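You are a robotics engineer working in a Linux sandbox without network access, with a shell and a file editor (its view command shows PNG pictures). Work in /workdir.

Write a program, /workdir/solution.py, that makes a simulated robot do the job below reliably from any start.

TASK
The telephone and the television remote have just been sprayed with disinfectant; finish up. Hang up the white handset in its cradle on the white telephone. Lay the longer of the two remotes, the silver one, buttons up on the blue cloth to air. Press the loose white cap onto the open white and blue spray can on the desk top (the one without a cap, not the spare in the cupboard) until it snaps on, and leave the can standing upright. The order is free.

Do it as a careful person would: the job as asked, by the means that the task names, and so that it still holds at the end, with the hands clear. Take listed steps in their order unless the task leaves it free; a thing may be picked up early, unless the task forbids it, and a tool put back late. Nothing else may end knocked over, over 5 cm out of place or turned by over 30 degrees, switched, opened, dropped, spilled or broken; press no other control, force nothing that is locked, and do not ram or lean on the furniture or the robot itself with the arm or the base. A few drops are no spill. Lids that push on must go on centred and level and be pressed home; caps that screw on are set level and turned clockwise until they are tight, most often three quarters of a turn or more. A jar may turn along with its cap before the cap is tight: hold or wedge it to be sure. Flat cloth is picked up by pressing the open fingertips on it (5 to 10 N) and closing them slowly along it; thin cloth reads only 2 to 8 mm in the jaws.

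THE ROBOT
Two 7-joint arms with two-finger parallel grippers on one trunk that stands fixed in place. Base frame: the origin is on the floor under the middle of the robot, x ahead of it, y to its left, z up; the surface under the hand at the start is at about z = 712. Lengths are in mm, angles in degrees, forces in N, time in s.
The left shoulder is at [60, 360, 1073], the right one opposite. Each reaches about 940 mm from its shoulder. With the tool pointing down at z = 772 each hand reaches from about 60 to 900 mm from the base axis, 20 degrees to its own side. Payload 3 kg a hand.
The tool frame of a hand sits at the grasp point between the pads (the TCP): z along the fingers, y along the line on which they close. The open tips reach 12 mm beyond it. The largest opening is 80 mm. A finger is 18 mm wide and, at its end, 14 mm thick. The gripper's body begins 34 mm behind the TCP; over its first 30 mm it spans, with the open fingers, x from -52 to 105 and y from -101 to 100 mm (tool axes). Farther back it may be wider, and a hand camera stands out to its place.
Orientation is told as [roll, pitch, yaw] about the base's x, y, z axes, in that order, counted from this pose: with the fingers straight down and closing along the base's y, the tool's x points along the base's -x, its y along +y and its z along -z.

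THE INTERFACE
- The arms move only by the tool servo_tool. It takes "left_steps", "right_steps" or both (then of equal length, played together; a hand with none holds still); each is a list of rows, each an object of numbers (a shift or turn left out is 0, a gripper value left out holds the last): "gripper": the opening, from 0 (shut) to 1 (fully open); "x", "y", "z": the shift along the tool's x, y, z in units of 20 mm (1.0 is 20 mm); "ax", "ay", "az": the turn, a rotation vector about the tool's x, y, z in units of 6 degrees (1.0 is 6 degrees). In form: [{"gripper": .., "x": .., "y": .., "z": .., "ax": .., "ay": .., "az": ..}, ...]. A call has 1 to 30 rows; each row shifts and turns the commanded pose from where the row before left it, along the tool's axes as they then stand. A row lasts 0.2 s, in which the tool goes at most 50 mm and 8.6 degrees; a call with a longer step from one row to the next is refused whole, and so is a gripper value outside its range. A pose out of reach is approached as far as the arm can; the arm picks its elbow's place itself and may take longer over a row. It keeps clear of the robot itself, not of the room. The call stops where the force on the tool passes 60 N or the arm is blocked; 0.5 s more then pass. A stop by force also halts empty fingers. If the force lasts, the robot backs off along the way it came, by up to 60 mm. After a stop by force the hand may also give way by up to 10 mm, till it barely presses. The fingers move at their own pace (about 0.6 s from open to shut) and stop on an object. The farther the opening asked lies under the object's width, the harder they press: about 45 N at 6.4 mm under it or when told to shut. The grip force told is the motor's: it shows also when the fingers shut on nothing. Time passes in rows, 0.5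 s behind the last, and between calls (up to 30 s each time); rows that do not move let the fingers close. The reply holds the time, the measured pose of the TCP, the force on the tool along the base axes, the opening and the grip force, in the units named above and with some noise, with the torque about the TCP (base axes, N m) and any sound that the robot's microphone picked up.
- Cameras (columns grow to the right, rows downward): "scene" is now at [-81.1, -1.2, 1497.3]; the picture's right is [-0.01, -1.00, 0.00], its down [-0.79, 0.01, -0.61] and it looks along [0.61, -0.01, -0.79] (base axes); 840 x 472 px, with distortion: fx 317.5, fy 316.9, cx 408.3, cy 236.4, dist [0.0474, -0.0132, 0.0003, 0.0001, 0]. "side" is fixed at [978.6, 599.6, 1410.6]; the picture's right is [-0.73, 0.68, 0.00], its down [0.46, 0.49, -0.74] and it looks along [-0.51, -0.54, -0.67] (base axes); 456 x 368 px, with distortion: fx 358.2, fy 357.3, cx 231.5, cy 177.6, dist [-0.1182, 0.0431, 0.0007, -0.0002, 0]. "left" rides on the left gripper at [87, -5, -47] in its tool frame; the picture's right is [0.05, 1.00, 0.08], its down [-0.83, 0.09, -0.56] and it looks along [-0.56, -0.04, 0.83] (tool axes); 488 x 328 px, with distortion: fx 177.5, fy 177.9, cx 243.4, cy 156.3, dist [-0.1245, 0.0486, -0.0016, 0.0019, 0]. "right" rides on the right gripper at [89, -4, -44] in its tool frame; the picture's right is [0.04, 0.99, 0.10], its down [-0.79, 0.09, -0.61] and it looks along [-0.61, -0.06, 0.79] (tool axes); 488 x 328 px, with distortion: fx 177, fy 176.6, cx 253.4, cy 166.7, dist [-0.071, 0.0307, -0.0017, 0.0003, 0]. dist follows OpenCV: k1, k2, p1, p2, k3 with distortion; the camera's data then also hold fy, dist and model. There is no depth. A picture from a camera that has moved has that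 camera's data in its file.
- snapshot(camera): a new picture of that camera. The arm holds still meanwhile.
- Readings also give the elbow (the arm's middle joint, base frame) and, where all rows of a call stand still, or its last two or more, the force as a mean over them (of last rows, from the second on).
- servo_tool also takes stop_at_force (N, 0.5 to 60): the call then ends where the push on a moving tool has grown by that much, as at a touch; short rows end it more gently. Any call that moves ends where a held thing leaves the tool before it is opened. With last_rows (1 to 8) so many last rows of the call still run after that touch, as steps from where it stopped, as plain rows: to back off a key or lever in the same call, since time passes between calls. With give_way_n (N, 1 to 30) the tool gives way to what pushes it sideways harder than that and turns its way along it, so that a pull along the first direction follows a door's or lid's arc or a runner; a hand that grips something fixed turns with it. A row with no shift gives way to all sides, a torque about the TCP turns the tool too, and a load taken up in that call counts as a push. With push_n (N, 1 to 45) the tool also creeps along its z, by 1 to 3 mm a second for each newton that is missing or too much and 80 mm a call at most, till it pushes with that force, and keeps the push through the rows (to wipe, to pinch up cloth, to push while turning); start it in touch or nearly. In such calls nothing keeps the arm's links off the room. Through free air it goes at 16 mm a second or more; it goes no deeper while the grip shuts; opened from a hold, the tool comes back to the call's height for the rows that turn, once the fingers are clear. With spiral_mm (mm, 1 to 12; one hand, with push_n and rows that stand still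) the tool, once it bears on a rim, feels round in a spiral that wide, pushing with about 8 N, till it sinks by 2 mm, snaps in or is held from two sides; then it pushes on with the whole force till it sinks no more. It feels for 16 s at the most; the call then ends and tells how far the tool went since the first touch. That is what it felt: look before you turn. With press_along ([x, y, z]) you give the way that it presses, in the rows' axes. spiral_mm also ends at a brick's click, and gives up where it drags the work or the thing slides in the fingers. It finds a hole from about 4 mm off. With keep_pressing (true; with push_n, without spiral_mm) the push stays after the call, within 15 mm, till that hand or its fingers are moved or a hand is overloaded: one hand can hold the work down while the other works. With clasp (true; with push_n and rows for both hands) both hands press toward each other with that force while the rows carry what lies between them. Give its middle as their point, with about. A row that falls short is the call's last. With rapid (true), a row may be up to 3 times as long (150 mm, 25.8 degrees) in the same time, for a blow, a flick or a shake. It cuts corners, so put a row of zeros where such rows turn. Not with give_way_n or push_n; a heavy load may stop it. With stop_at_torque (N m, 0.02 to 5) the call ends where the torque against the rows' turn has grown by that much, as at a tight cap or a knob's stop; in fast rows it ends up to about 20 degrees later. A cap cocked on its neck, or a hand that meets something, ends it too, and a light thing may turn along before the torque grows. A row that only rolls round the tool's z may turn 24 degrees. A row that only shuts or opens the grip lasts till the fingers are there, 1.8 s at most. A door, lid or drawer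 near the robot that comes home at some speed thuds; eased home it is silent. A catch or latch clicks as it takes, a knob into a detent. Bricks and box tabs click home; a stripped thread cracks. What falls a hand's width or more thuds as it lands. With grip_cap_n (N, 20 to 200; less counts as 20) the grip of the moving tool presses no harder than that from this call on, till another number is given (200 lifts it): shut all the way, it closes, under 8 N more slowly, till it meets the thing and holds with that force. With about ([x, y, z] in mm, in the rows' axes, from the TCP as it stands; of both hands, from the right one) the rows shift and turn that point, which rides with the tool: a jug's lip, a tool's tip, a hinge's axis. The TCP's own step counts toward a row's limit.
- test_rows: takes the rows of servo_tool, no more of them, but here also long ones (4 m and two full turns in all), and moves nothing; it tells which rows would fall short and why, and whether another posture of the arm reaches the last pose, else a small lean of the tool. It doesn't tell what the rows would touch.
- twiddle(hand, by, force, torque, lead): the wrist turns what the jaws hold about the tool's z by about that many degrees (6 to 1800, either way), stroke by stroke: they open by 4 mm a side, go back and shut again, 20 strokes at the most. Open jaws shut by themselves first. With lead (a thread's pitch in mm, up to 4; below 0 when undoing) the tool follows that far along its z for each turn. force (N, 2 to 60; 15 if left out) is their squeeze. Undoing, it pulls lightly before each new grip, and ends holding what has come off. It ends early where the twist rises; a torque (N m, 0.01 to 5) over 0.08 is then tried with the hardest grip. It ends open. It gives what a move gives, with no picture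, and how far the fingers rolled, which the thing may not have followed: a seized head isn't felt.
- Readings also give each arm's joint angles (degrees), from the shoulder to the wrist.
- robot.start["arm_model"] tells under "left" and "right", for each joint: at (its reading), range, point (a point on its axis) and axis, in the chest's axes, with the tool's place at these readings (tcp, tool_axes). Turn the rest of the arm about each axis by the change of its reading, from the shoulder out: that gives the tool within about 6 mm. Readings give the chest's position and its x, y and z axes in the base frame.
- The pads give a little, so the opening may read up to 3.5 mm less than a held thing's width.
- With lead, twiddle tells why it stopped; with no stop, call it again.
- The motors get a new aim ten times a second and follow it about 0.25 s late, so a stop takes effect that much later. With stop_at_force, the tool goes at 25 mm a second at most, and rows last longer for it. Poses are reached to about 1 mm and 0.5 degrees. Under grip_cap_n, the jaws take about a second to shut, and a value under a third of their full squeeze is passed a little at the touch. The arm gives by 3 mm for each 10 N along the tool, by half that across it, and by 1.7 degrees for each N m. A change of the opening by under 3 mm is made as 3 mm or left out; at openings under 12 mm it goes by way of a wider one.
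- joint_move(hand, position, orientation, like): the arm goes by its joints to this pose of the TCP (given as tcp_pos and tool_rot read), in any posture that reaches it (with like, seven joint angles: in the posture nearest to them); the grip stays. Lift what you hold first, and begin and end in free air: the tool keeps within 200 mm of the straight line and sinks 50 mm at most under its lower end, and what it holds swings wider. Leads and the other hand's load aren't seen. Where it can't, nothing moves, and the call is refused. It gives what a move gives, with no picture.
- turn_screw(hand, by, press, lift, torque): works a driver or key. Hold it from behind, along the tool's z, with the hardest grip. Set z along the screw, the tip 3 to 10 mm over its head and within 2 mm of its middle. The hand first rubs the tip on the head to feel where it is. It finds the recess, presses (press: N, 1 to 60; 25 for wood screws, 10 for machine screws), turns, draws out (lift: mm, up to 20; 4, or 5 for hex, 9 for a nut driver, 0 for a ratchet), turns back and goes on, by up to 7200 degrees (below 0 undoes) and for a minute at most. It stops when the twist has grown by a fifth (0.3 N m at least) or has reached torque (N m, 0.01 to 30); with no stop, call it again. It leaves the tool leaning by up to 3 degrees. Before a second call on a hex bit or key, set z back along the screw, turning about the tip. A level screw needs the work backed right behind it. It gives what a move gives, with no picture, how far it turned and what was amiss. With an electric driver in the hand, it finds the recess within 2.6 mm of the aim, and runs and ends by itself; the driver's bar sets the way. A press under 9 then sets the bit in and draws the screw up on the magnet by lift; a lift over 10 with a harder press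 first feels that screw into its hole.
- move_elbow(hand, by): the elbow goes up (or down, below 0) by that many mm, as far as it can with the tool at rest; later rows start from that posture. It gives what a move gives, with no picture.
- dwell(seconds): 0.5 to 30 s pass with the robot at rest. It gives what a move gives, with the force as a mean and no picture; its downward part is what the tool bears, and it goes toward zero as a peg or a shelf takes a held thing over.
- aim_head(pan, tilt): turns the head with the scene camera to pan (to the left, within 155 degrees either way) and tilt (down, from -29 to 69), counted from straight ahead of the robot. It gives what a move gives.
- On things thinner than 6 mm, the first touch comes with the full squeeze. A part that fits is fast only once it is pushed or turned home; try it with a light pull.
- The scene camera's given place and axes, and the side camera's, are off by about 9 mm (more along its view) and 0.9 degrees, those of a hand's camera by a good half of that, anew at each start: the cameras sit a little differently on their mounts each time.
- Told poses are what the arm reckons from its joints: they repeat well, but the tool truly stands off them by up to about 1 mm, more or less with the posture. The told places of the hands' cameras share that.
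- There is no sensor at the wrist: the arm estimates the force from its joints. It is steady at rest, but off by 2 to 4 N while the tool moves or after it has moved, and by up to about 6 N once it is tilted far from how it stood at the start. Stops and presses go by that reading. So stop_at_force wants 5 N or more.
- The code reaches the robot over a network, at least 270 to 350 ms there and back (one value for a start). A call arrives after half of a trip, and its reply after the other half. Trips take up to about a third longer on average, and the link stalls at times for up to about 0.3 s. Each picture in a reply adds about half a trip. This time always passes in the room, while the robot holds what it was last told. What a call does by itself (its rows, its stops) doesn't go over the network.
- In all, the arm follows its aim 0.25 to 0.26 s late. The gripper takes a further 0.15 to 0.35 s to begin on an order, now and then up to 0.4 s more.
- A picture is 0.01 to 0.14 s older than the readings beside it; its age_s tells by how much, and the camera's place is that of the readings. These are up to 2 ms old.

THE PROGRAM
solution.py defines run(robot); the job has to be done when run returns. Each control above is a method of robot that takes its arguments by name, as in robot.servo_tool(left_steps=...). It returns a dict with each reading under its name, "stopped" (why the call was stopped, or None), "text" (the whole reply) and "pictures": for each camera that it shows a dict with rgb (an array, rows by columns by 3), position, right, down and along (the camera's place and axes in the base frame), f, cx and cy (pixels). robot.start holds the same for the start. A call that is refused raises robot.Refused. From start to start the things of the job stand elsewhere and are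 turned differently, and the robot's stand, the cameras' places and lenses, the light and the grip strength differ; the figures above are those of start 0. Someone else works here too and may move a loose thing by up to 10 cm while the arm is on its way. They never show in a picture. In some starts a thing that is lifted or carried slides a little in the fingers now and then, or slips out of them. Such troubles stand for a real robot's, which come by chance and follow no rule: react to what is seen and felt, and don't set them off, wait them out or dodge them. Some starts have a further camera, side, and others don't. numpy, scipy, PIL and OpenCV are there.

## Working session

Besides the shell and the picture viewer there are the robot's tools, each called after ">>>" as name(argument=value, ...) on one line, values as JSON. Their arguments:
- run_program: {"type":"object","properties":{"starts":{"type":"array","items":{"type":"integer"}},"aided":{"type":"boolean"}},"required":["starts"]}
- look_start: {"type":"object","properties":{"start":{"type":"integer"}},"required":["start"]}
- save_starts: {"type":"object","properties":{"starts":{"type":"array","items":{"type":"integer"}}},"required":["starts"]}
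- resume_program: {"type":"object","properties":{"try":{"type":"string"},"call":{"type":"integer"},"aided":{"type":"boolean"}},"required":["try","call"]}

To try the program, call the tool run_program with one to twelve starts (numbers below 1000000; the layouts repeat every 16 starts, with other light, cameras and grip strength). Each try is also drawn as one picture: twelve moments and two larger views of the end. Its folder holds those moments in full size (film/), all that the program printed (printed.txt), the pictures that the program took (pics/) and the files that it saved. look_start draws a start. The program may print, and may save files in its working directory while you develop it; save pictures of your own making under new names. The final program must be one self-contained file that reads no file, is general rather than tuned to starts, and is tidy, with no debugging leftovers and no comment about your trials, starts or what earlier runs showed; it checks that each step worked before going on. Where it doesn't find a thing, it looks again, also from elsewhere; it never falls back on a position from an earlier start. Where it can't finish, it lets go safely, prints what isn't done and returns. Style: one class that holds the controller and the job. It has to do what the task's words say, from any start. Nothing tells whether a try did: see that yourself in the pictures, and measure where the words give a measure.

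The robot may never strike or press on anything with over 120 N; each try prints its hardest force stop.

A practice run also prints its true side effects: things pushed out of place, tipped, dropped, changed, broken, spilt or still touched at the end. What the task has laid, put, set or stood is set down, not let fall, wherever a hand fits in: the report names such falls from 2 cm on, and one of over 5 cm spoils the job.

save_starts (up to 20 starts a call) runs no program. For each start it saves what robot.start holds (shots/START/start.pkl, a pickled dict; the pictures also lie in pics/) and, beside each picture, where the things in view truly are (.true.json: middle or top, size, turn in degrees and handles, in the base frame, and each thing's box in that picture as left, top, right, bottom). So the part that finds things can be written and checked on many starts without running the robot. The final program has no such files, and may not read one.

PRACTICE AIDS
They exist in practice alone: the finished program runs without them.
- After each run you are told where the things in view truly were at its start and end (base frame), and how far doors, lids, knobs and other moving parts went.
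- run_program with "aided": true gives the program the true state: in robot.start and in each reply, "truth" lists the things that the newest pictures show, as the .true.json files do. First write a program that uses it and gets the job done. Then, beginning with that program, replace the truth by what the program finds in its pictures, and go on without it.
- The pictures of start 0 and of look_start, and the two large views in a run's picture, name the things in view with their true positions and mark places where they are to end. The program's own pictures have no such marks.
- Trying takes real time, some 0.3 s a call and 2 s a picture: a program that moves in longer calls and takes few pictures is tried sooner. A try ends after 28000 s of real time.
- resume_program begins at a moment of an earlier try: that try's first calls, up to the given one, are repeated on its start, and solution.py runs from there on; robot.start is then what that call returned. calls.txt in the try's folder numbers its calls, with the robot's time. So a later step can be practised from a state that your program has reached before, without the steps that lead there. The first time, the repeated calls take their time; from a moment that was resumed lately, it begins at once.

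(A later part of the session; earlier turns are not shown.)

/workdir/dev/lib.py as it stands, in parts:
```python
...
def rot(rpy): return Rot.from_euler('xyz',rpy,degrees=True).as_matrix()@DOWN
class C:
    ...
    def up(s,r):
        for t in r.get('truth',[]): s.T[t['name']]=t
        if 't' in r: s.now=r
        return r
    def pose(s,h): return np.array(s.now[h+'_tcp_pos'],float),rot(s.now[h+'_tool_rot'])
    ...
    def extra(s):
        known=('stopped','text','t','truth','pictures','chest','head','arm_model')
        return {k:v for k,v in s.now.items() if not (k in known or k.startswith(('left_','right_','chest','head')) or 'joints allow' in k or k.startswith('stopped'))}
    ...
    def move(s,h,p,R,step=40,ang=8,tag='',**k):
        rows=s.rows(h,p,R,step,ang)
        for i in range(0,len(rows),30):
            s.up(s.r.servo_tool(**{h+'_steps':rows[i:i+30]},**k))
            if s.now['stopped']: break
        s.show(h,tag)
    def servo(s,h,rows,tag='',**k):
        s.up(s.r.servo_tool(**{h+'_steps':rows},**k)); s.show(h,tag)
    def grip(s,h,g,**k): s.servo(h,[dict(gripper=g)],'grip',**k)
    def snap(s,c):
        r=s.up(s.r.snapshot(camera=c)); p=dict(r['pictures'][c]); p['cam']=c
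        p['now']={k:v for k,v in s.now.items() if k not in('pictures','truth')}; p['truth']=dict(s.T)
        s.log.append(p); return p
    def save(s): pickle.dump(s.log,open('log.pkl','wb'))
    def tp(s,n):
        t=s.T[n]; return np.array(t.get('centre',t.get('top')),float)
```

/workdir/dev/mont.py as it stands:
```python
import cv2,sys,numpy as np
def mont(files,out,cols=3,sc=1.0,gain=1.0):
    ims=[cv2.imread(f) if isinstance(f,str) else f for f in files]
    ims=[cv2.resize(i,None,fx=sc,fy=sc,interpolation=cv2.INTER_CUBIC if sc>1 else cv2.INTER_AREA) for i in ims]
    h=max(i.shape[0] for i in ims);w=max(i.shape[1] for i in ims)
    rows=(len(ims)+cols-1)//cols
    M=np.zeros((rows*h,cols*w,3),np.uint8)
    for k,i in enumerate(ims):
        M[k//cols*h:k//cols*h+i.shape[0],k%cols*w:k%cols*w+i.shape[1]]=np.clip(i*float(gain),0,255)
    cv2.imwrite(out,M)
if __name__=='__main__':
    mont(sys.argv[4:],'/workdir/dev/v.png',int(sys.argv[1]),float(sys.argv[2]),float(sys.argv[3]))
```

>>> run_program(starts=[0], aided=true)

```text
start 0: the program ran to its end; ended at 92 s after 50 calls; force stops 0; side effects: spray/cap is still touched; tv remote lies mostly off the cloth; picture: runs/005_start0/film.png
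truly, at the start (base frame, mm): telephone handset middle [572.0, 95.0, 733.0], turned -55.0 degrees; telephone cradle top [665.0, 323.0, 744.0], turned -91.0 degrees; television remote middle [349.0, -193.0, 723.0], turned 175.0 degrees; blue screen cloth middle [379.0, 176.0, 715.0], its own corners [[455.0, 250.0, 716.0], [309.0, 252.0, 715.0], [307.0, 107.0, 715.0], [451.0, 105.0, 715.0]], 100% lying open; disinfectant spray can middle [635.0, -61.0, 792.0], turned -64.0 degrees; disinfectant spray button middle [635.0, -61.0, 881.0], slid to -0.0 (shut 0.0, open 2.0); green fogger cap middle [439.0, 17.0, 838.0], turned -122.0 degrees; television remote last channel button middle [406.0, -198.0, 735.0], slid to -0.0 (shut 0.0, open 1.0); green fogger can middle [439.0, 17.0, 774.0], turned -122.0 degrees; black cleaner cap middle [424.0, -404.0, 869.0], turned 174.0 degrees; television remote number eight button middle [367.0, -194.0, 735.0], slid to -0.0 (shut 0.0, open 1.0); television remote number seven button middle [366.0, -207.0, 735.0], slid to -0.0 (shut 0.0, open 1.0); television remote number six button middle [350.0, -180.0, 735.0], slid to -0.0 (shut 0.0, open 1.0); television remote number five button middle [349.0, -193.0, 735.0], slid to -0.0 (shut 0.0, open 1.0); television remote number four button middle [348.0, -206.0, 735.0], slid to -0.0 (shut 0.0, open 1.0); television remote number three button middle [332.0, -178.0, 735.0], slid to -0.0 (shut 0.0, open 1.0)
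truly, at the end (base frame, mm): telephone handset middle [572.0, 95.0, 733.0], turned -55.0 degrees; telephone cradle top [665.0, 323.0, 744.0], turned -91.0 degrees; television remote middle [349.0, -193.0, 723.0], turned 175.0 degrees; blue screen cloth middle [379.0, 176.0, 715.0], its own corners [[455.0, 250.0, 716.0], [309.0, 252.0, 715.0], [307.0, 107.0, 715.0], [451.0, 105.0, 715.0]], 100% lying open; disinfectant spray can middle [638.0, -59.0, 792.0], turned -62.0 degrees; white spray cap middle [626.0, -60.0, 917.0], turned 179.0 degrees; disinfectant spray button middle [638.0, -59.0, 881.0], slid to -0.0 (shut 0.0, open 2.0); green fogger cap middle [439.0, 17.0, 838.0], turned -122.0 degrees; green fogger can middle [439.0, 17.0, 774.0], turned -122.0 degrees; television remote last channel button middle [406.0, -198.0, 735.0], slid to -0.0 (shut 0.0, open 1.0); order sheet middle [575.0, -309.0, 712.0], its own corners [[675.0, -175.0, 712.0], [471.0, -179.0, 712.0], [475.0, -443.0, 712.0], [680.0, -439.0, 712.0]], 100% lying open; stereo remote middle [367.0, -57.0, 721.0], turned 179.0 degrees; telephone hash key middle [641.0, 226.0, 746.0], slid to -0.0 (shut 0.0, open 2.0); telephone number nine key middle [660.0, 226.0, 746.0], slid to -0.0 (shut 0.0, open 2.0); stereo remote next track button middle [348.0, -47.0, 732.0], slid to -0.0 (shut 0.0, open 1.0); coiled handset cord middle [471.0, 164.0, 723.0]
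truly, parts that move: disinfectant spray button slides from 0 (shut) to 2 (open) mm: -0 at the start, -0 to -0 on the way, -0 at the end; television remote last channel button slides from 0 (shut) to 1 (open) mm: -0 at the start, -0 to -0 on the way, -0 at the end; television remote number eight button slides from 0 (shut) to 1 (open) mm: -0 at the start, -0 to -0 on the way, -0 at the end; television remote number seven button slides from 0 (shut) to 1 (open) mm: -0 at the start, -0 to -0 on the way, -0 at the end; television remote number six button slides from 0 (shut) to 1 (open) mm: -0 at the start, -0 to -0 on the way, -0 at the end; television remote number five button slides from 0 (shut) to 1 (open) mm: -0 at the start, -0 to -0 on the way, -0 at the end; television remote number four button slides from 0 (shut) to 1 (open) mm: -0 at the start, -0 to -0 on the way, -0 at the end; television remote number three button slides from 0 (shut) to 1 (open) mm: -0 at the start, -0 to -0 on the way, -0 at the end
0.0, 0.0, 0.3] F [1.2, 0.8, 0.3] w 53.3 45.1  
(-4, 0) 44.7 right [631.2, -58.7, 880.8] [0.0, 0.1, 0.3] F [0.6, 0.0, -1.5] w 53.3 45.3 stopped in row 23 (right hand): the force on the tool changed by as much as 
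push 46.5 right [632.3, -58.5, 877.7] [0.1, -0.1, 0.3] F [1.5, -0.7, 8.7] w 53.3 44.8  
    [([632.0, -59.0, 874.0], 0), ([632.0, -59.0, 792.0], 0)]
 48.9 right [629.7, -58.9, 920.9] [0.2, -0.1, -0.2] F [0.9, -0.4, -0.8] w 53.3 44.2  
   can [632. -59. 792.]
 50.5 right [632.0, -64.8, 920.4] [-0.2, 0.3, -0.2] F [0.6, -0.2, 0.1] w 53.3 45.0  
(0, -5) 55.9 right [632.3, -64.2, 880.1] [0.0, 0.2, 0.3] F [1.3, 0.7, 0.5] w 53.3 44.7 stopped in row 23 (right hand): the force on the tool changed by as much as 
push 57.8 right [632.4, -64.1, 877.8] [0.1, 0.0, 0.3] F [0.9, -1.4, 7.2] w 53.3 45.1  
    [([632.0, -65.0, 874.0], 0), ([632.0, -65.0, 792.0], 0)]
 60.1 right [631.9, -64.0, 920.6] [0.0, 0.1, -0.1] F [1.4, -0.1, -0.6] w 53.3 44.9  
   can [632. -65. 792.]
 61.7 right [638.0, -65.7, 919.2] [0.0, 0.2, -0.1] F [0.6, 0.5, -0.5] w 53.3 44.9  
(6, 0) 67.3 right [638.2, -65.9, 877.9] [0.0, -0.3, -0.1] F [0.4, 0.0, 0.3] w 53.3 45.1 stopped in row 24 (right hand): the force on the tool changed by as much as 
push 69.1 right [638.4, -65.6, 877.7] [0.1, -0.4, -0.1] F [0.7, -0.9, 6.4] w 53.3 45.2  
    [([638.0, -66.0, 874.0], 0), ([638.0, -66.0, 792.0], 0)]
 71.5 right [637.6, -65.0, 920.9] [0.0, 0.1, -0.1] F [2.0, 0.0, -0.3] w 53.3 44.7  
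   can [638. -66. 792.]
 73.1 right [638.2, -57.6, 920.1] [0.0, 0.0, -0.1] F [1.5, 0.1, 0.7] w 53.3 44.9  
(0, 8) 78.1 right [638.0, -58.7, 884.0] [0.0, 0.1, -0.1] F [1.4, 0.2, -0.4] w 53.3 45.2 stopped in row 21 (right hand): the force on the tool changed by as much as 
push 80.0 right [639.0, -58.0, 877.7] [0.1, -0.1, -0.1] F [0.3, -2.4, 8.9] w 53.3 44.9  
    [([638.0, -58.0, 874.0], 0), ([638.0, -59.0, 792.0], 0)]
 82.4 right [637.2, -58.0, 921.8] [-0.4, 0.0, 0.4] F [0.2, 0.1, -0.6] w 53.3 44.6  
   can [638. -59. 792.]
 84.1 right [627.0, -58.6, 920.1] [0.1, 0.0, -0.1] F [1.7, 0.7, 0.6] w 53.3 45.0  
(-11, 0) 88.0 right [627.0, -59.0, 897.1] [0.0, 0.0, -0.1] F [1.5, 0.9, 0.1] w 53.3 44.9 stopped in row 15 (right hand): the force on the tool changed by as much as 
push 89.8 right [627.3, -58.6, 896.9] [0.2, -0.6, -0.1] F [-1.1, -0.4, 7.4] w 53.3 44.6  
    [([627.0, -59.0, 893.0], 1), ([638.0, -59.0, 792.0], 0)]
 91.8 right [626.8, -59.1, 920.6] [-0.3, 0.7, -0.2] F [1.1, -0.3, -0.2] w 53.3 44.9  
   can [638. -59. 792.]
```

```bash
cd /workdir && cat > solution.py <<'E'
import sys; sys.path.insert(0,'/workdir/dev')
from lib import *
def run(robot):
    c=C(robot)
    sys.stdout=open('out.txt','w')
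    def view(h,p,rpy):
        c.move(h,p,rot(rpy),step=30,ang=7); c.up(robot.dwell(seconds=0.5)); c.snap(h)
    try:
        c.move('right',[400,-520,1100],rot([0,0,0]))
        c.move('left',[400,520,1100],rot([0,0,0]))
        c.up(robot.aim_head(pan=0,tilt=48)); c.snap('scene')
        h='left'
        for p,r in [([520,250,1000],[0,0,0]),([560,150,960],[0,10,-90]),([620,150,960],[0,10,-170]),([600,130,900],[0,20,-55]),([585,110,830],[0,20,35]),
                    ([572,105,800],[0,0,-55]),([572,110,820],[0,-25,-55]),([572,110,900],[0,0,-100]),([572,110,830],[0,0,-145]),([660,290,860],[0,10,-170]),([660,290,820],[0,0,-90]),([670,290,850],[0,25,0]),([660,290,830],[0,0,80]),([450,200,900],[0,10,0])]:
            view(h,p,r)
        hs=c.tp('telephone handset'); yaw=c.T['telephone handset']['yaw']; cr=c.tp('telephone cradle'); cy=c.T['telephone cradle']['yaw']
        R=rot([0,0,yaw+90]); R2=rot([0,0,cy+90])
        c.move(h,hs+[0,0,170],R); c.move(h,hs+[0,0,60],R)
        c.move(h,hs+[0,0,8],R,step=10); c.snap(h)
        c.grip(h,0); c.snap(h)
        c.move(h,hs+[0,0,100],R,step=15); c.snap(h)
        c.move(h,cr+[0,0,100],R2,step=15); c.snap(h); c.snap('scene')
        c.move(h,cr+[0,0,50],R2,step=10); c.snap(h)
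        c.move(h,cr+[0,0,10],R2,step=3,stop_at_force=5); c.snap(h)
        print(c.T['telephone handset'])
        c.servo(h,[{}]*3,'push',push_n=8)
        c.grip(h,0.8); c.snap(h)
        print(c.T['telephone handset'])
        c.move(h,cr+[0,0,140],R2,step=15); c.snap(h)
        c.move('left',[400,520,1100],rot([0,0,0]))
        h='right'
        for p,r in [([520,-200,1000],[0,0,0]),([600,-100,1000],[0,0,80]),([630,-70,930],[0,-30,70]),([635,-130,900],[0,-55,90]),([635,-130,1000],[0,0,0]),([635,-61,930],[0,0,-90]),([635,-61,930],[0,0,-160]),([635,-61,930],[0,0,0]),([400,-150,940],[0,0,-70]),([370,-193,840],[0,15,0]),([350,-193,800],[0,0,70]),([350,-193,920],[0,0,70]),([326,40,920],[0,0,20]),([320,40,800],[0,0,20]),([320,40,800],[0,0,-10]),([320,40,920],[0,0,0])]:
            view(h,p,r)
        rm=c.tp('television remote'); R=rot([0,0,c.T['television remote']['yaw']-180]); cl=c.tp('blue screen cloth')
        c.move(h,rm+[0,0,190],R); c.move(h,rm+[0,0,60],R); c.move(h,rm+[0,0,4],R,step=10); c.snap(h)
        c.grip(h,0); c.snap(h)
        c.move(h,rm+[0,0,180],R,step=20); c.snap(h)
        c.move(h,cl+[0,0,190],R,step=20); c.snap(h)
        c.move(h,cl+[0,0,40],R,step=15); c.snap(h)
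        c.move(h,cl+[0,0,0],R,step=3,stop_at_force=5); c.snap(h)
        c.grip(h,0.85)
        c.move(h,cl+[0,0,190],R,step=20); c.snap(h)
        c.move('right',[400,-520,1100],rot([0,0,0])); c.snap('scene')
    finally: c.save(); sys.stdout.flush()
E
```

```text
(no output)
```

>>> run_program(starts=[0], aided=true)

```text
start 0: the program ran to its end; ended at 220 s after 134 calls; force stops 0; side effects: none; picture: runs/006_start0/film.png
truly, at the start (base frame, mm): telephone handset middle [572.0, 95.0, 733.0], turned -55.0 degrees; telephone cradle top [665.0, 323.0, 744.0], turned -91.0 degrees; television remote middle [349.0, -193.0, 723.0], turned 175.0 degrees; blue screen cloth middle [379.0, 176.0, 715.0], its own corners [[455.0, 250.0, 716.0], [309.0, 252.0, 715.0], [307.0, 107.0, 715.0], [451.0, 105.0, 715.0]], 100% lying open; disinfectant spray can middle [635.0, -61.0, 792.0], turned -64.0 degrees; disinfectant spray button middle [635.0, -61.0, 881.0], slid to -0.0 (shut 0.0, open 2.0); green fogger cap middle [439.0, 17.0, 838.0], turned -122.0 degrees; television remote last channel button middle [406.0, -198.0, 735.0], slid to -0.0 (shut 0.0, open 1.0); green fogger can middle [439.0, 17.0, 774.0], turned -122.0 degrees; black cleaner cap middle [424.0, -404.0, 869.0], turned 174.0 degrees; television remote number eight button middle [367.0, -194.0, 735.0], slid to -0.0 (shut 0.0, open 1.0); television remote number seven button middle [366.0, -207.0, 735.0], slid to -0.0 (shut 0.0, open 1.0); television remote number six button middle [350.0, -180.0, 735.0], slid to -0.0 (shut 0.0, open 1.0); television remote number five button middle [349.0, -193.0, 735.0], slid to -0.0 (shut 0.0, open 1.0); television remote number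 four button middle [348.0, -206.0, 735.0], slid to -0.0 (shut 0.0, open 1.0); television remote number three button middle [332.0, -178.0, 735.0], slid to -0.0 (shut 0.0, open 1.0)
truly, at the end (base frame, mm): telephone handset middle [666.0, 324.0, 765.0], turned -91.0 degrees; telephone cradle top [665.0, 323.0, 744.0], turned -91.0 degrees; television remote middle [379.0, 176.0, 728.0], turned 175.0 degrees; blue screen cloth middle [379.0, 176.0, 715.0], its own corners [[452.0, 253.0, 715.0], [310.0, 251.0, 715.0], [307.0, 107.0, 715.0], [452.0, 107.0, 715.0]], 100% lying open; disinfectant spray can middle [635.0, -61.0, 792.0], turned -64.0 degrees; black cleaner cap middle [424.0, -404.0, 869.0], turned 174.0 degrees; black screen cleaner can middle [424.0, -404.0, 785.0], turned 174.0 degrees; stereo power button middle [489.0, 694.0, 797.0], slid to -0.0 (shut 0.0, open 2.0); stereo source button middle [519.0, 694.0, 797.0], slid to -0.0 (shut 0.0, open 2.0); second binder clip lever middle [459.0, -614.0, 733.0], turned to -0.0 degrees (shut 0.0, open 38.0); right mouse button middle [516.0, -506.0, 732.0], slid to -0.0 (shut 0.0, open 1.0); computer mouse middle [493.0, -494.0, 729.0], turned -85.0 degrees; left mouse button middle [514.0, -478.0, 732.0], slid to -0.0 (shut 0.0, open 1.0); stereo tuning knob middle [505.0, 748.0, 807.0], turned to 0.0 degrees (shut 0.0, open 270.0); first binder clip lever middle [497.0, -614.0, 733.0], turned to -0.0 degrees (shut 0.0, open 38.0); black dish middle [478.0, -614.0, 733.0], turned 179.0 degrees
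truly, parts that move: disinfectant spray button slides from 0 (shut) to 2 (open) mm: -0 at the start, -0 to -0 on the way, -0 at the end; television remote last channel button slides from 0 (shut) to 1 (open) mm: -0 at the start, -0 to -0 on the way, -0 at the end; television remote number eight button slides from 0 (shut) to 1 (open) mm: -0 at the start, -0 to -0 on the way, -0 at the end; television remote number seven button slides from 0 (shut) to 1 (open) mm: -0 at the start, -0 to -0 on the way, -0 at the end; television remote number six button slides from 0 (shut) to 1 (open) mm: -0 at the start, -0 to -0 on the way, -0 at the end; television remote number five button slides from 0 (shut) to 1 (open) mm: -0 at the start, -0 to -0 on the way, -0 at the end; television remote number four button slides from 0 (shut) to 1 (open) mm: -0 at the start, -0 to -0 on the way, -0 at the end; television remote number three button slides from 0 (shut) to 1 (open) mm: -0 at the start, -0 to -0 on the way, -0 at the end
```

```bash
cd /workdir; cut -c1-170 runs/006_start0/out.txt
```

```text
 3.7 right [400.6, -519.2, 1100.1] [0.0, 0.0, 0.1] F [1.4, -0.2, -0.2] w 79.9 0.0  
 6.1 left [399.7, 520.1, 1099.9] [0.0, 0.0, 0.1] F [0.3, 0.2, -0.9] w 79.9 0.0  
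 11.1 left [520.2, 250.0, 1000.0] [0.1, 0.1, 0.1] F [-0.1, 0.4, -0.6] w 79.9 0.0  
 16.4 left [560.2, 149.1, 960.0] [0.2, 10.1, -90.2] F [-0.3, 1.9, -0.1] w 79.9 0.1  
 21.5 left [619.6, 149.9, 960.4] [-0.1, 9.9, -169.9] F [-0.8, 0.4, -0.5] w 79.9 0.1  
 27.6 left [600.3, 129.7, 900.5] [-0.2, 19.7, -55.0] F [0.5, 1.6, 0.8] w 79.9 0.0  
 32.9 left [584.6, 109.9, 830.1] [0.4, 20.1, 35.3] F [-0.9, 1.1, -0.4] w 79.9 0.0  
 38.5 left [572.1, 104.1, 799.5] [0.5, -0.2, -55.2] F [1.2, 0.3, 0.0] w 79.9 0.1  
 42.0 left [571.4, 110.3, 820.1] [0.0, -25.1, -55.0] F [0.6, -0.9, -0.7] w 79.9 0.2  
 46.3 left [572.2, 110.0, 899.8] [-0.3, 0.0, -100.2] F [0.9, 0.4, -0.7] w 79.9 0.1  
 50.4 left [572.8, 110.2, 829.4] [0.1, 0.0, -145.0] F [-0.2, 0.8, 0.1] w 79.9 0.1  
 54.5 left [660.1, 289.1, 860.1] [0.3, 9.9, -170.1] F [0.1, -1.0, -1.0] w 79.9 0.0  
 59.7 left [660.2, 290.1, 820.6] [0.2, 0.1, -90.0] F [0.7, 0.5, 0.1] w 79.9 0.0  
 65.2 left [670.2, 290.1, 849.6] [-0.2, 25.0, 0.2] F [-0.8, 1.1, -0.3] w 79.9 0.1  
 70.3 left [659.9, 290.2, 830.1] [0.1, 0.1, 80.2] F [0.4, 0.8, -0.9] w 79.9 0.0  
 75.4 left [449.2, 199.9, 899.7] [0.3, 9.9, -0.1] F [0.9, 0.8, -0.1] w 79.9 0.1  
 79.3 left [571.8, 93.9, 903.2] [-0.2, 0.0, 35.0] F [0.2, 0.6, -0.3] w 79.9 0.1  
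 80.9 left [572.5, 96.1, 793.7] [-0.1, 0.0, 35.0] F [0.2, 0.3, -0.5] w 79.9 0.0  
 83.0 left [572.4, 94.5, 741.0] [0.2, -0.3, 35.0] F [0.2, 0.9, 0.1] w 79.9 0.0  
grip 85.6 left [572.0, 94.5, 740.6] [0.3, -0.2, 35.0] F [0.3, 1.1, -0.1] w 37.8 45.1  
 88.4 left [572.0, 96.1, 833.3] [0.1, 0.2, 34.9] F [0.0, -0.4, -2.4] w 37.8 44.7  
 93.2 left [664.1, 323.1, 842.4] [0.1, -0.1, -0.6] F [-0.8, 0.2, -1.5] w 37.8 45.1  
 96.2 left [665.7, 322.3, 794.6] [-0.4, -0.1, -1.1] F [0.6, 0.5, -2.5] w 37.8 45.0  
 99.6 left [665.9, 323.6, 772.6] [0.2, -0.2, -1.1] F [1.3, 1.1, 0.0] w 37.6 44.6 stopped in row 10 (left hand): the force on the tool changed by as much as  {'heard': 'cl
{'name': 'telephone handset', 'centre': [666.0, 324.0, 765.0], 'size': [50.0, 194.0, 42.0], 'yaw': -91.0, 'tilt': 0, 'foot_top_z': [744.0, 786.0]}
push 101.5 left [665.9, 323.5, 772.6] [0.2, -0.3, -1.0] F [-0.8, 1.0, 8.7] w 37.8 44.1  
grip 103.5 left [665.9, 323.6, 772.6] [0.2, -0.4, -1.0] F [1.2, 0.8, -0.5] w 63.7 0.0  
{'name': 'telephone handset', 'centre': [666.0, 324.0, 765.0], 'size': [50.0, 194.0, 42.0], 'yaw': -91.0, 'tilt': 0, 'foot_top_z': [744.0, 786.0]}
 106.5 left [664.6, 323.1, 879.3] [-0.3, 0.4, -1.0] F [0.1, 0.6, -1.3] w 63.7 0.0  
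 109.9 left [400.8, 520.5, 1101.1] [-0.1, -0.1, -0.1] F [0.8, -0.4, -0.7] w 63.7 0.0  
 113.9 right [519.5, -201.0, 1000.8] [0.0, 0.0, 0.1] F [0.0, 0.7, -0.9] w 79.9 0.1  
 119.0 right [599.2, -100.4, 999.7] [-0.1, 0.2, 80.1] F [1.1, 0.4, -0.6] w 79.9 0.0  
 123.5 right [629.6, -68.5, 930.1] [0.1, -29.9, 69.7] F [0.6, 0.2, 0.4] w 79.9 0.0  
 127.2 right [634.9, -128.8, 900.3] [-0.2, -55.2, 90.5] F [0.9, 3.5, -1.3] w 79.9 0.0  
 132.9 right [634.9, -130.6, 998.9] [-0.4, 0.2, 0.0] F [1.5, 0.3, -0.5] w 79.9 0.0  
 138.2 right [635.5, -60.7, 930.7] [-0.1, 0.1, -90.6] F [1.0, -0.6, 0.1] w 79.9 0.0  
 142.4 right [634.8, -60.2, 930.0] [-0.1, 0.0, -129.9] F [2.0, -1.3, 1.0] w 79.9 0.1  {'right hand out of reach, approached as far as the arm can': 'row 7 (row 7: joint 7
 149.0 right [635.0, -61.2, 929.8] [0.3, 0.0, 0.2] F [0.9, 0.6, -1.2] w 79.9 0.0  
 153.9 right [399.8, -150.3, 940.6] [0.0, 0.0, -70.2] F [0.7, -0.5, -1.9] w 79.9 0.0  
 158.8 right [370.1, -192.7, 840.4] [0.1, 14.9, -0.1] F [-0.5, 0.8, 1.3] w 79.9 0.1  
 163.7 right [349.6, -194.2, 799.6] [0.0, 0.2, 70.4] F [2.0, 0.4, 0.4] w 79.9 0.0  
 167.4 right [349.9, -193.0, 920.9] [0.0, 0.2, 70.2] F [0.9, 0.9, 0.2] w 79.9 0.0  
 171.8 right [327.1, 40.5, 920.2] [-0.1, -0.1, 19.4] F [1.4, -0.8, 0.6] w 79.9 0.1  
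 175.5 right [320.0, 39.4, 799.3] [0.1, 0.0, 20.2] F [1.7, 0.6, 1.3] w 79.9 0.1  
 179.2 right [319.8, 40.7, 799.9] [0.0, -0.1, -10.2] F [0.5, -0.1, 0.0] w 79.9 0.0  
 182.9 right [319.7, 39.8, 919.5] [0.0, -0.1, 0.2] F [0.6, 0.4, -0.3] w 79.9 0.0  
 187.0 right [348.5, -192.9, 914.4] [-0.2, -0.1, -5.1] F [0.7, -0.3, 0.3] w 79.9 0.1  
 188.6 right [348.4, -192.9, 782.6] [0.1, 0.1, -5.1] F [0.9, 1.0, 0.5] w 79.9 0.0  
 190.7 right [349.6, -192.3, 726.9] [0.1, 0.0, -5.1] F [0.7, 0.8, 0.5] w 79.9 0.0  
grip 193.1 right [349.3, -192.6, 727.2] [0.1, 0.1, -5.1] F [0.7, -0.2, 0.7] w 46.4 44.8  
 196.3 right [349.2, -192.7, 902.3] [-0.4, -0.1, -5.0] F [1.8, 0.3, -2.4] w 46.4 45.2  
 201.5 right [378.2, 176.8, 905.8] [0.2, 0.0, -4.7] F [0.9, 0.2, -1.7] w 46.4 45.0  
 205.1 right [379.0, 176.0, 755.3] [0.1, 0.0, -5.3] F [0.4, 0.9, -0.7] w 46.4 44.6  
 208.6 right [378.9, 176.5, 731.5] [0.1, 0.0, -5.3] F [0.6, 0.4, 0.5] w 46.4 45.1 stopped in row 11 (right hand): the force on the tool changed by as much as 
grip 210.5 right [378.8, 176.5, 731.4] [0.1, 0.1, -4.8] F [1.2, -0.6, -0.7] w 68.4 0.1  
 213.3 right [378.5, 176.4, 905.4] [-0.2, 0.0, -5.3] F [1.0, 1.7, -0.8] w 68.4 0.0  
 219.2 right [403.7, -519.6, 1099.2] [-0.1, -0.1, 0.2] F [2.1, -0.9, 0.5] w 68.4 0.0  
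```

```bash
cd /workdir && grep -o "'heard.*" runs/006_start0/out.txt; python3 -c "
import pickle,sys;sys.path.insert(0,'dev')
from mont import mont
L=pickle.load(open('runs/006_start0/log.pkl','rb'))
print([(i,p['cam'][0],p['now']['t']) for i,p in enumerate(L)])
mont([L[i]['rgb'][...,::-1] for i in (4,5,6,7,16,18,20,21,23)],'dev/v.png',3,1.3,1.4)
"
```

```text
'heard': 'click'}
[(0, 's', 7.5), (1, 'l', 12.4), (2, 'l', 17.7), (3, 'l', 22.8), (4, 'l', 28.9), (5, 'l', 34.3), (6, 'l', 39.8), (7, 'l', 43.3), (8, 'l', 47.6), (9, 'l', 51.8), (10, 'l', 55.9), (11, 'l', 61.0), (12, 'l', 66.5), (13, 'l', 71.7), (14, 'l', 76.8), (15, 'l', 83.0), (16, 'l', 85.6), (17, 'l', 88.4), (18, 'l', 93.2), (19, 's', 93.2), (20, 'l', 96.2), (21, 'l', 99.6), (22, 'l', 103.5), (23, 'l', 106.5), (24, 'r', 115.2), (25, 'r', 120.3), (26, 'r', 124.8), (27, 'r', 128.5), (28, 'r', 134.3), (29, 'r', 139.6), (30, 'r', 143.8), (31, 'r', 150.3), (32, 'r', 155.2), (33, 'r', 160.2), (34, 'r', 165.1), (35, 'r', 168.8), (36, 'r', 173.1), (37, 'r', 176.8), (38, 'r', 180.5), (39, 'r', 184.2), (40, 'r', 190.7), (41, 'r', 193.1), (42, 'r', 196.3), (43, 'r', 201.5), (44, 'r', 205.1), (45, 'r', 208.6), (46, 'r', 213.3), (47, 's', 219.2)]
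```

View /workdir/dev/v.png

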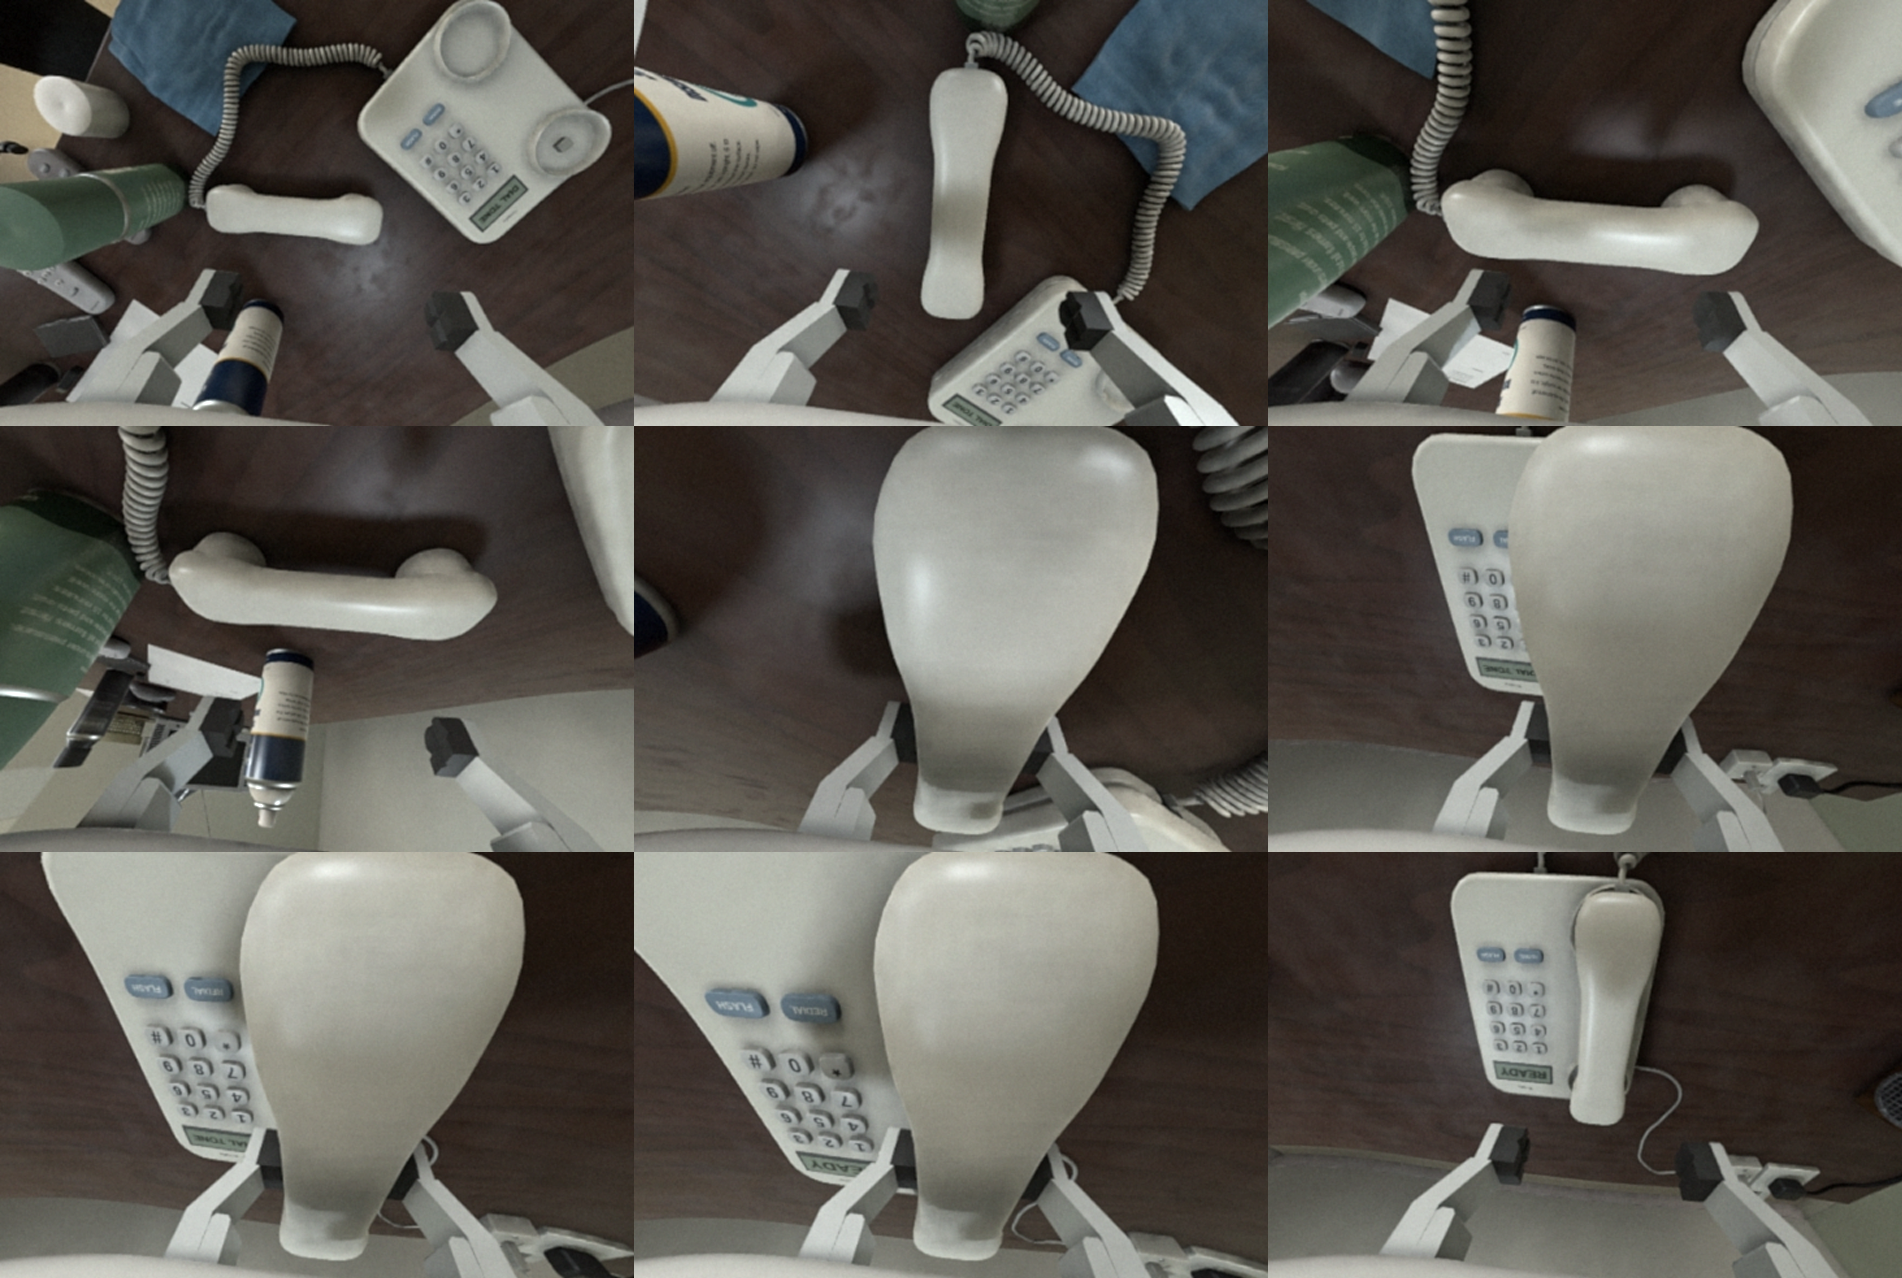

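```bash
cd /workdir && cat > solution.py <<'E'
import sys; sys.path.insert(0,'/workdir/dev')
from lib import *
CAP,CAN,HS,CR,RM,CL='white spray cap','disinfectant spray can','telephone handset','telephone cradle','television remote','blue screen cloth'
def run(robot):
    c=C(robot)
    sys.stdout=open('out.txt','w')
    c.show=lambda *a:None
    last={}
    def look(h,tag,held=None):
        c.snap(h); p,R=c.pose(h); n=c.now
        s=f"{n['t']} {tag} {p.round()} w {n[h+'_gripper_width']} {(n['stopped'] or '')[:110]} {c.extra() or ''}"
        if held: s+=f" in hand {(R.T@(c.tp(held)-p)).round()} tilt {c.T[held]['tilt']}"
        for k,t in c.T.items():
            if 'button' in k or 'key' in k or 'cord' in k: continue
            if k!=held and k in last and np.linalg.norm(last[k]-c.tp(k))>6: s+=f" MOVED {k} {last[k]}->{c.tp(k)} yaw {t.get('yaw')} tilt {t.get('tilt')}"
            last[k]=c.tp(k)
        print(s)
    def go(h,p,R,tag,held=None,**k):
        c.move(h,p,R,**k); look(h,tag,held)
    def job(h,name,yawf,dz,goal,gyaw,gz):
        for attempt in range(3):
            R=rot([0,0,yawf()]); p=c.tp(name)
            c.grip(h,1)
            go(h,[*c.pose(h)[0][:2],desk+240],c.pose(h)[1],'up')
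            go(h,[p[0],p[1],desk+240],R,'over '+name)
            ok=True
            for z in (130,60,dz):
                if np.linalg.norm(c.tp(name)-p)>4: ok=False;break
                go(h,p+[0,0,z],R,'down',step=15)
            if not ok or np.linalg.norm(c.tp(name)-p)>4: continue
            c.grip(h,0); look(h,'grip',name)
            lost=lambda: c.now[h+'_gripper_width']<15
            go(h,[p[0],p[1],desk+240],R,'lift',name,step=20)
            if lost(): c.snap('scene'); continue
            g=c.tp(goal); R=rot([0,0,gyaw])
            go(h,[g[0],g[1],desk+240],R,'carry',name,step=20)
            if lost(): c.snap('scene'); continue
            g=c.tp(goal); off=c.tp(name)-c.pose(h)[0]; off[2]=0
            go(h,g-off+[0,0,gz+45],R,'above',name,step=15)
            if lost(): c.snap('scene'); continue
            g=c.tp(goal); off=c.tp(name)-c.pose(h)[0]; off[2]=0
            c.move(h,g-off+[0,0,gz+42],R,step=10)
            go(h,g-off+[0,0,gz-10],R,'set',name,step=3,stop_at_force=5)
            if name==CAP:
                for f in (8,14,20,26,32,38,45):
                    c.servo(h,[{}]*3,push_n=f); print('push',f,c.now[h+'_force'],c.now[h+'_tcp_pos'],c.extra())
                    if 'heard' in c.now: break
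            c.grip(h,0.85); look(h,'open',name)
            go(h,[g[0],g[1],desk+260],R,'away')
            return
    try:
        desk=c.T[HS]['foot_top_z'][0]
        look('left','start')
        go('left',[400,520,1100],rot([0,0,0]),'park')
        cl=c.tp(CL)
        go('right',[cl[0]-40,cl[1]-150,desk+240],rot([0,0,0]),'find')
        job('right',CAP,lambda:0,5,CAN,0,86)
        job('right',RM,lambda:(c.T[RM]['yaw']+90)%180-90,4,CL,0,16)
        go('right',[400,-520,1100],rot([0,0,0]),'park')
        job('left',HS,lambda:(c.T[HS]['yaw']+90+240)%360-240,8,CR,c.T[CR]['yaw']+90,29)
    finally: c.save(); sys.stdout.flush()
E
```

```text
(no output)
```

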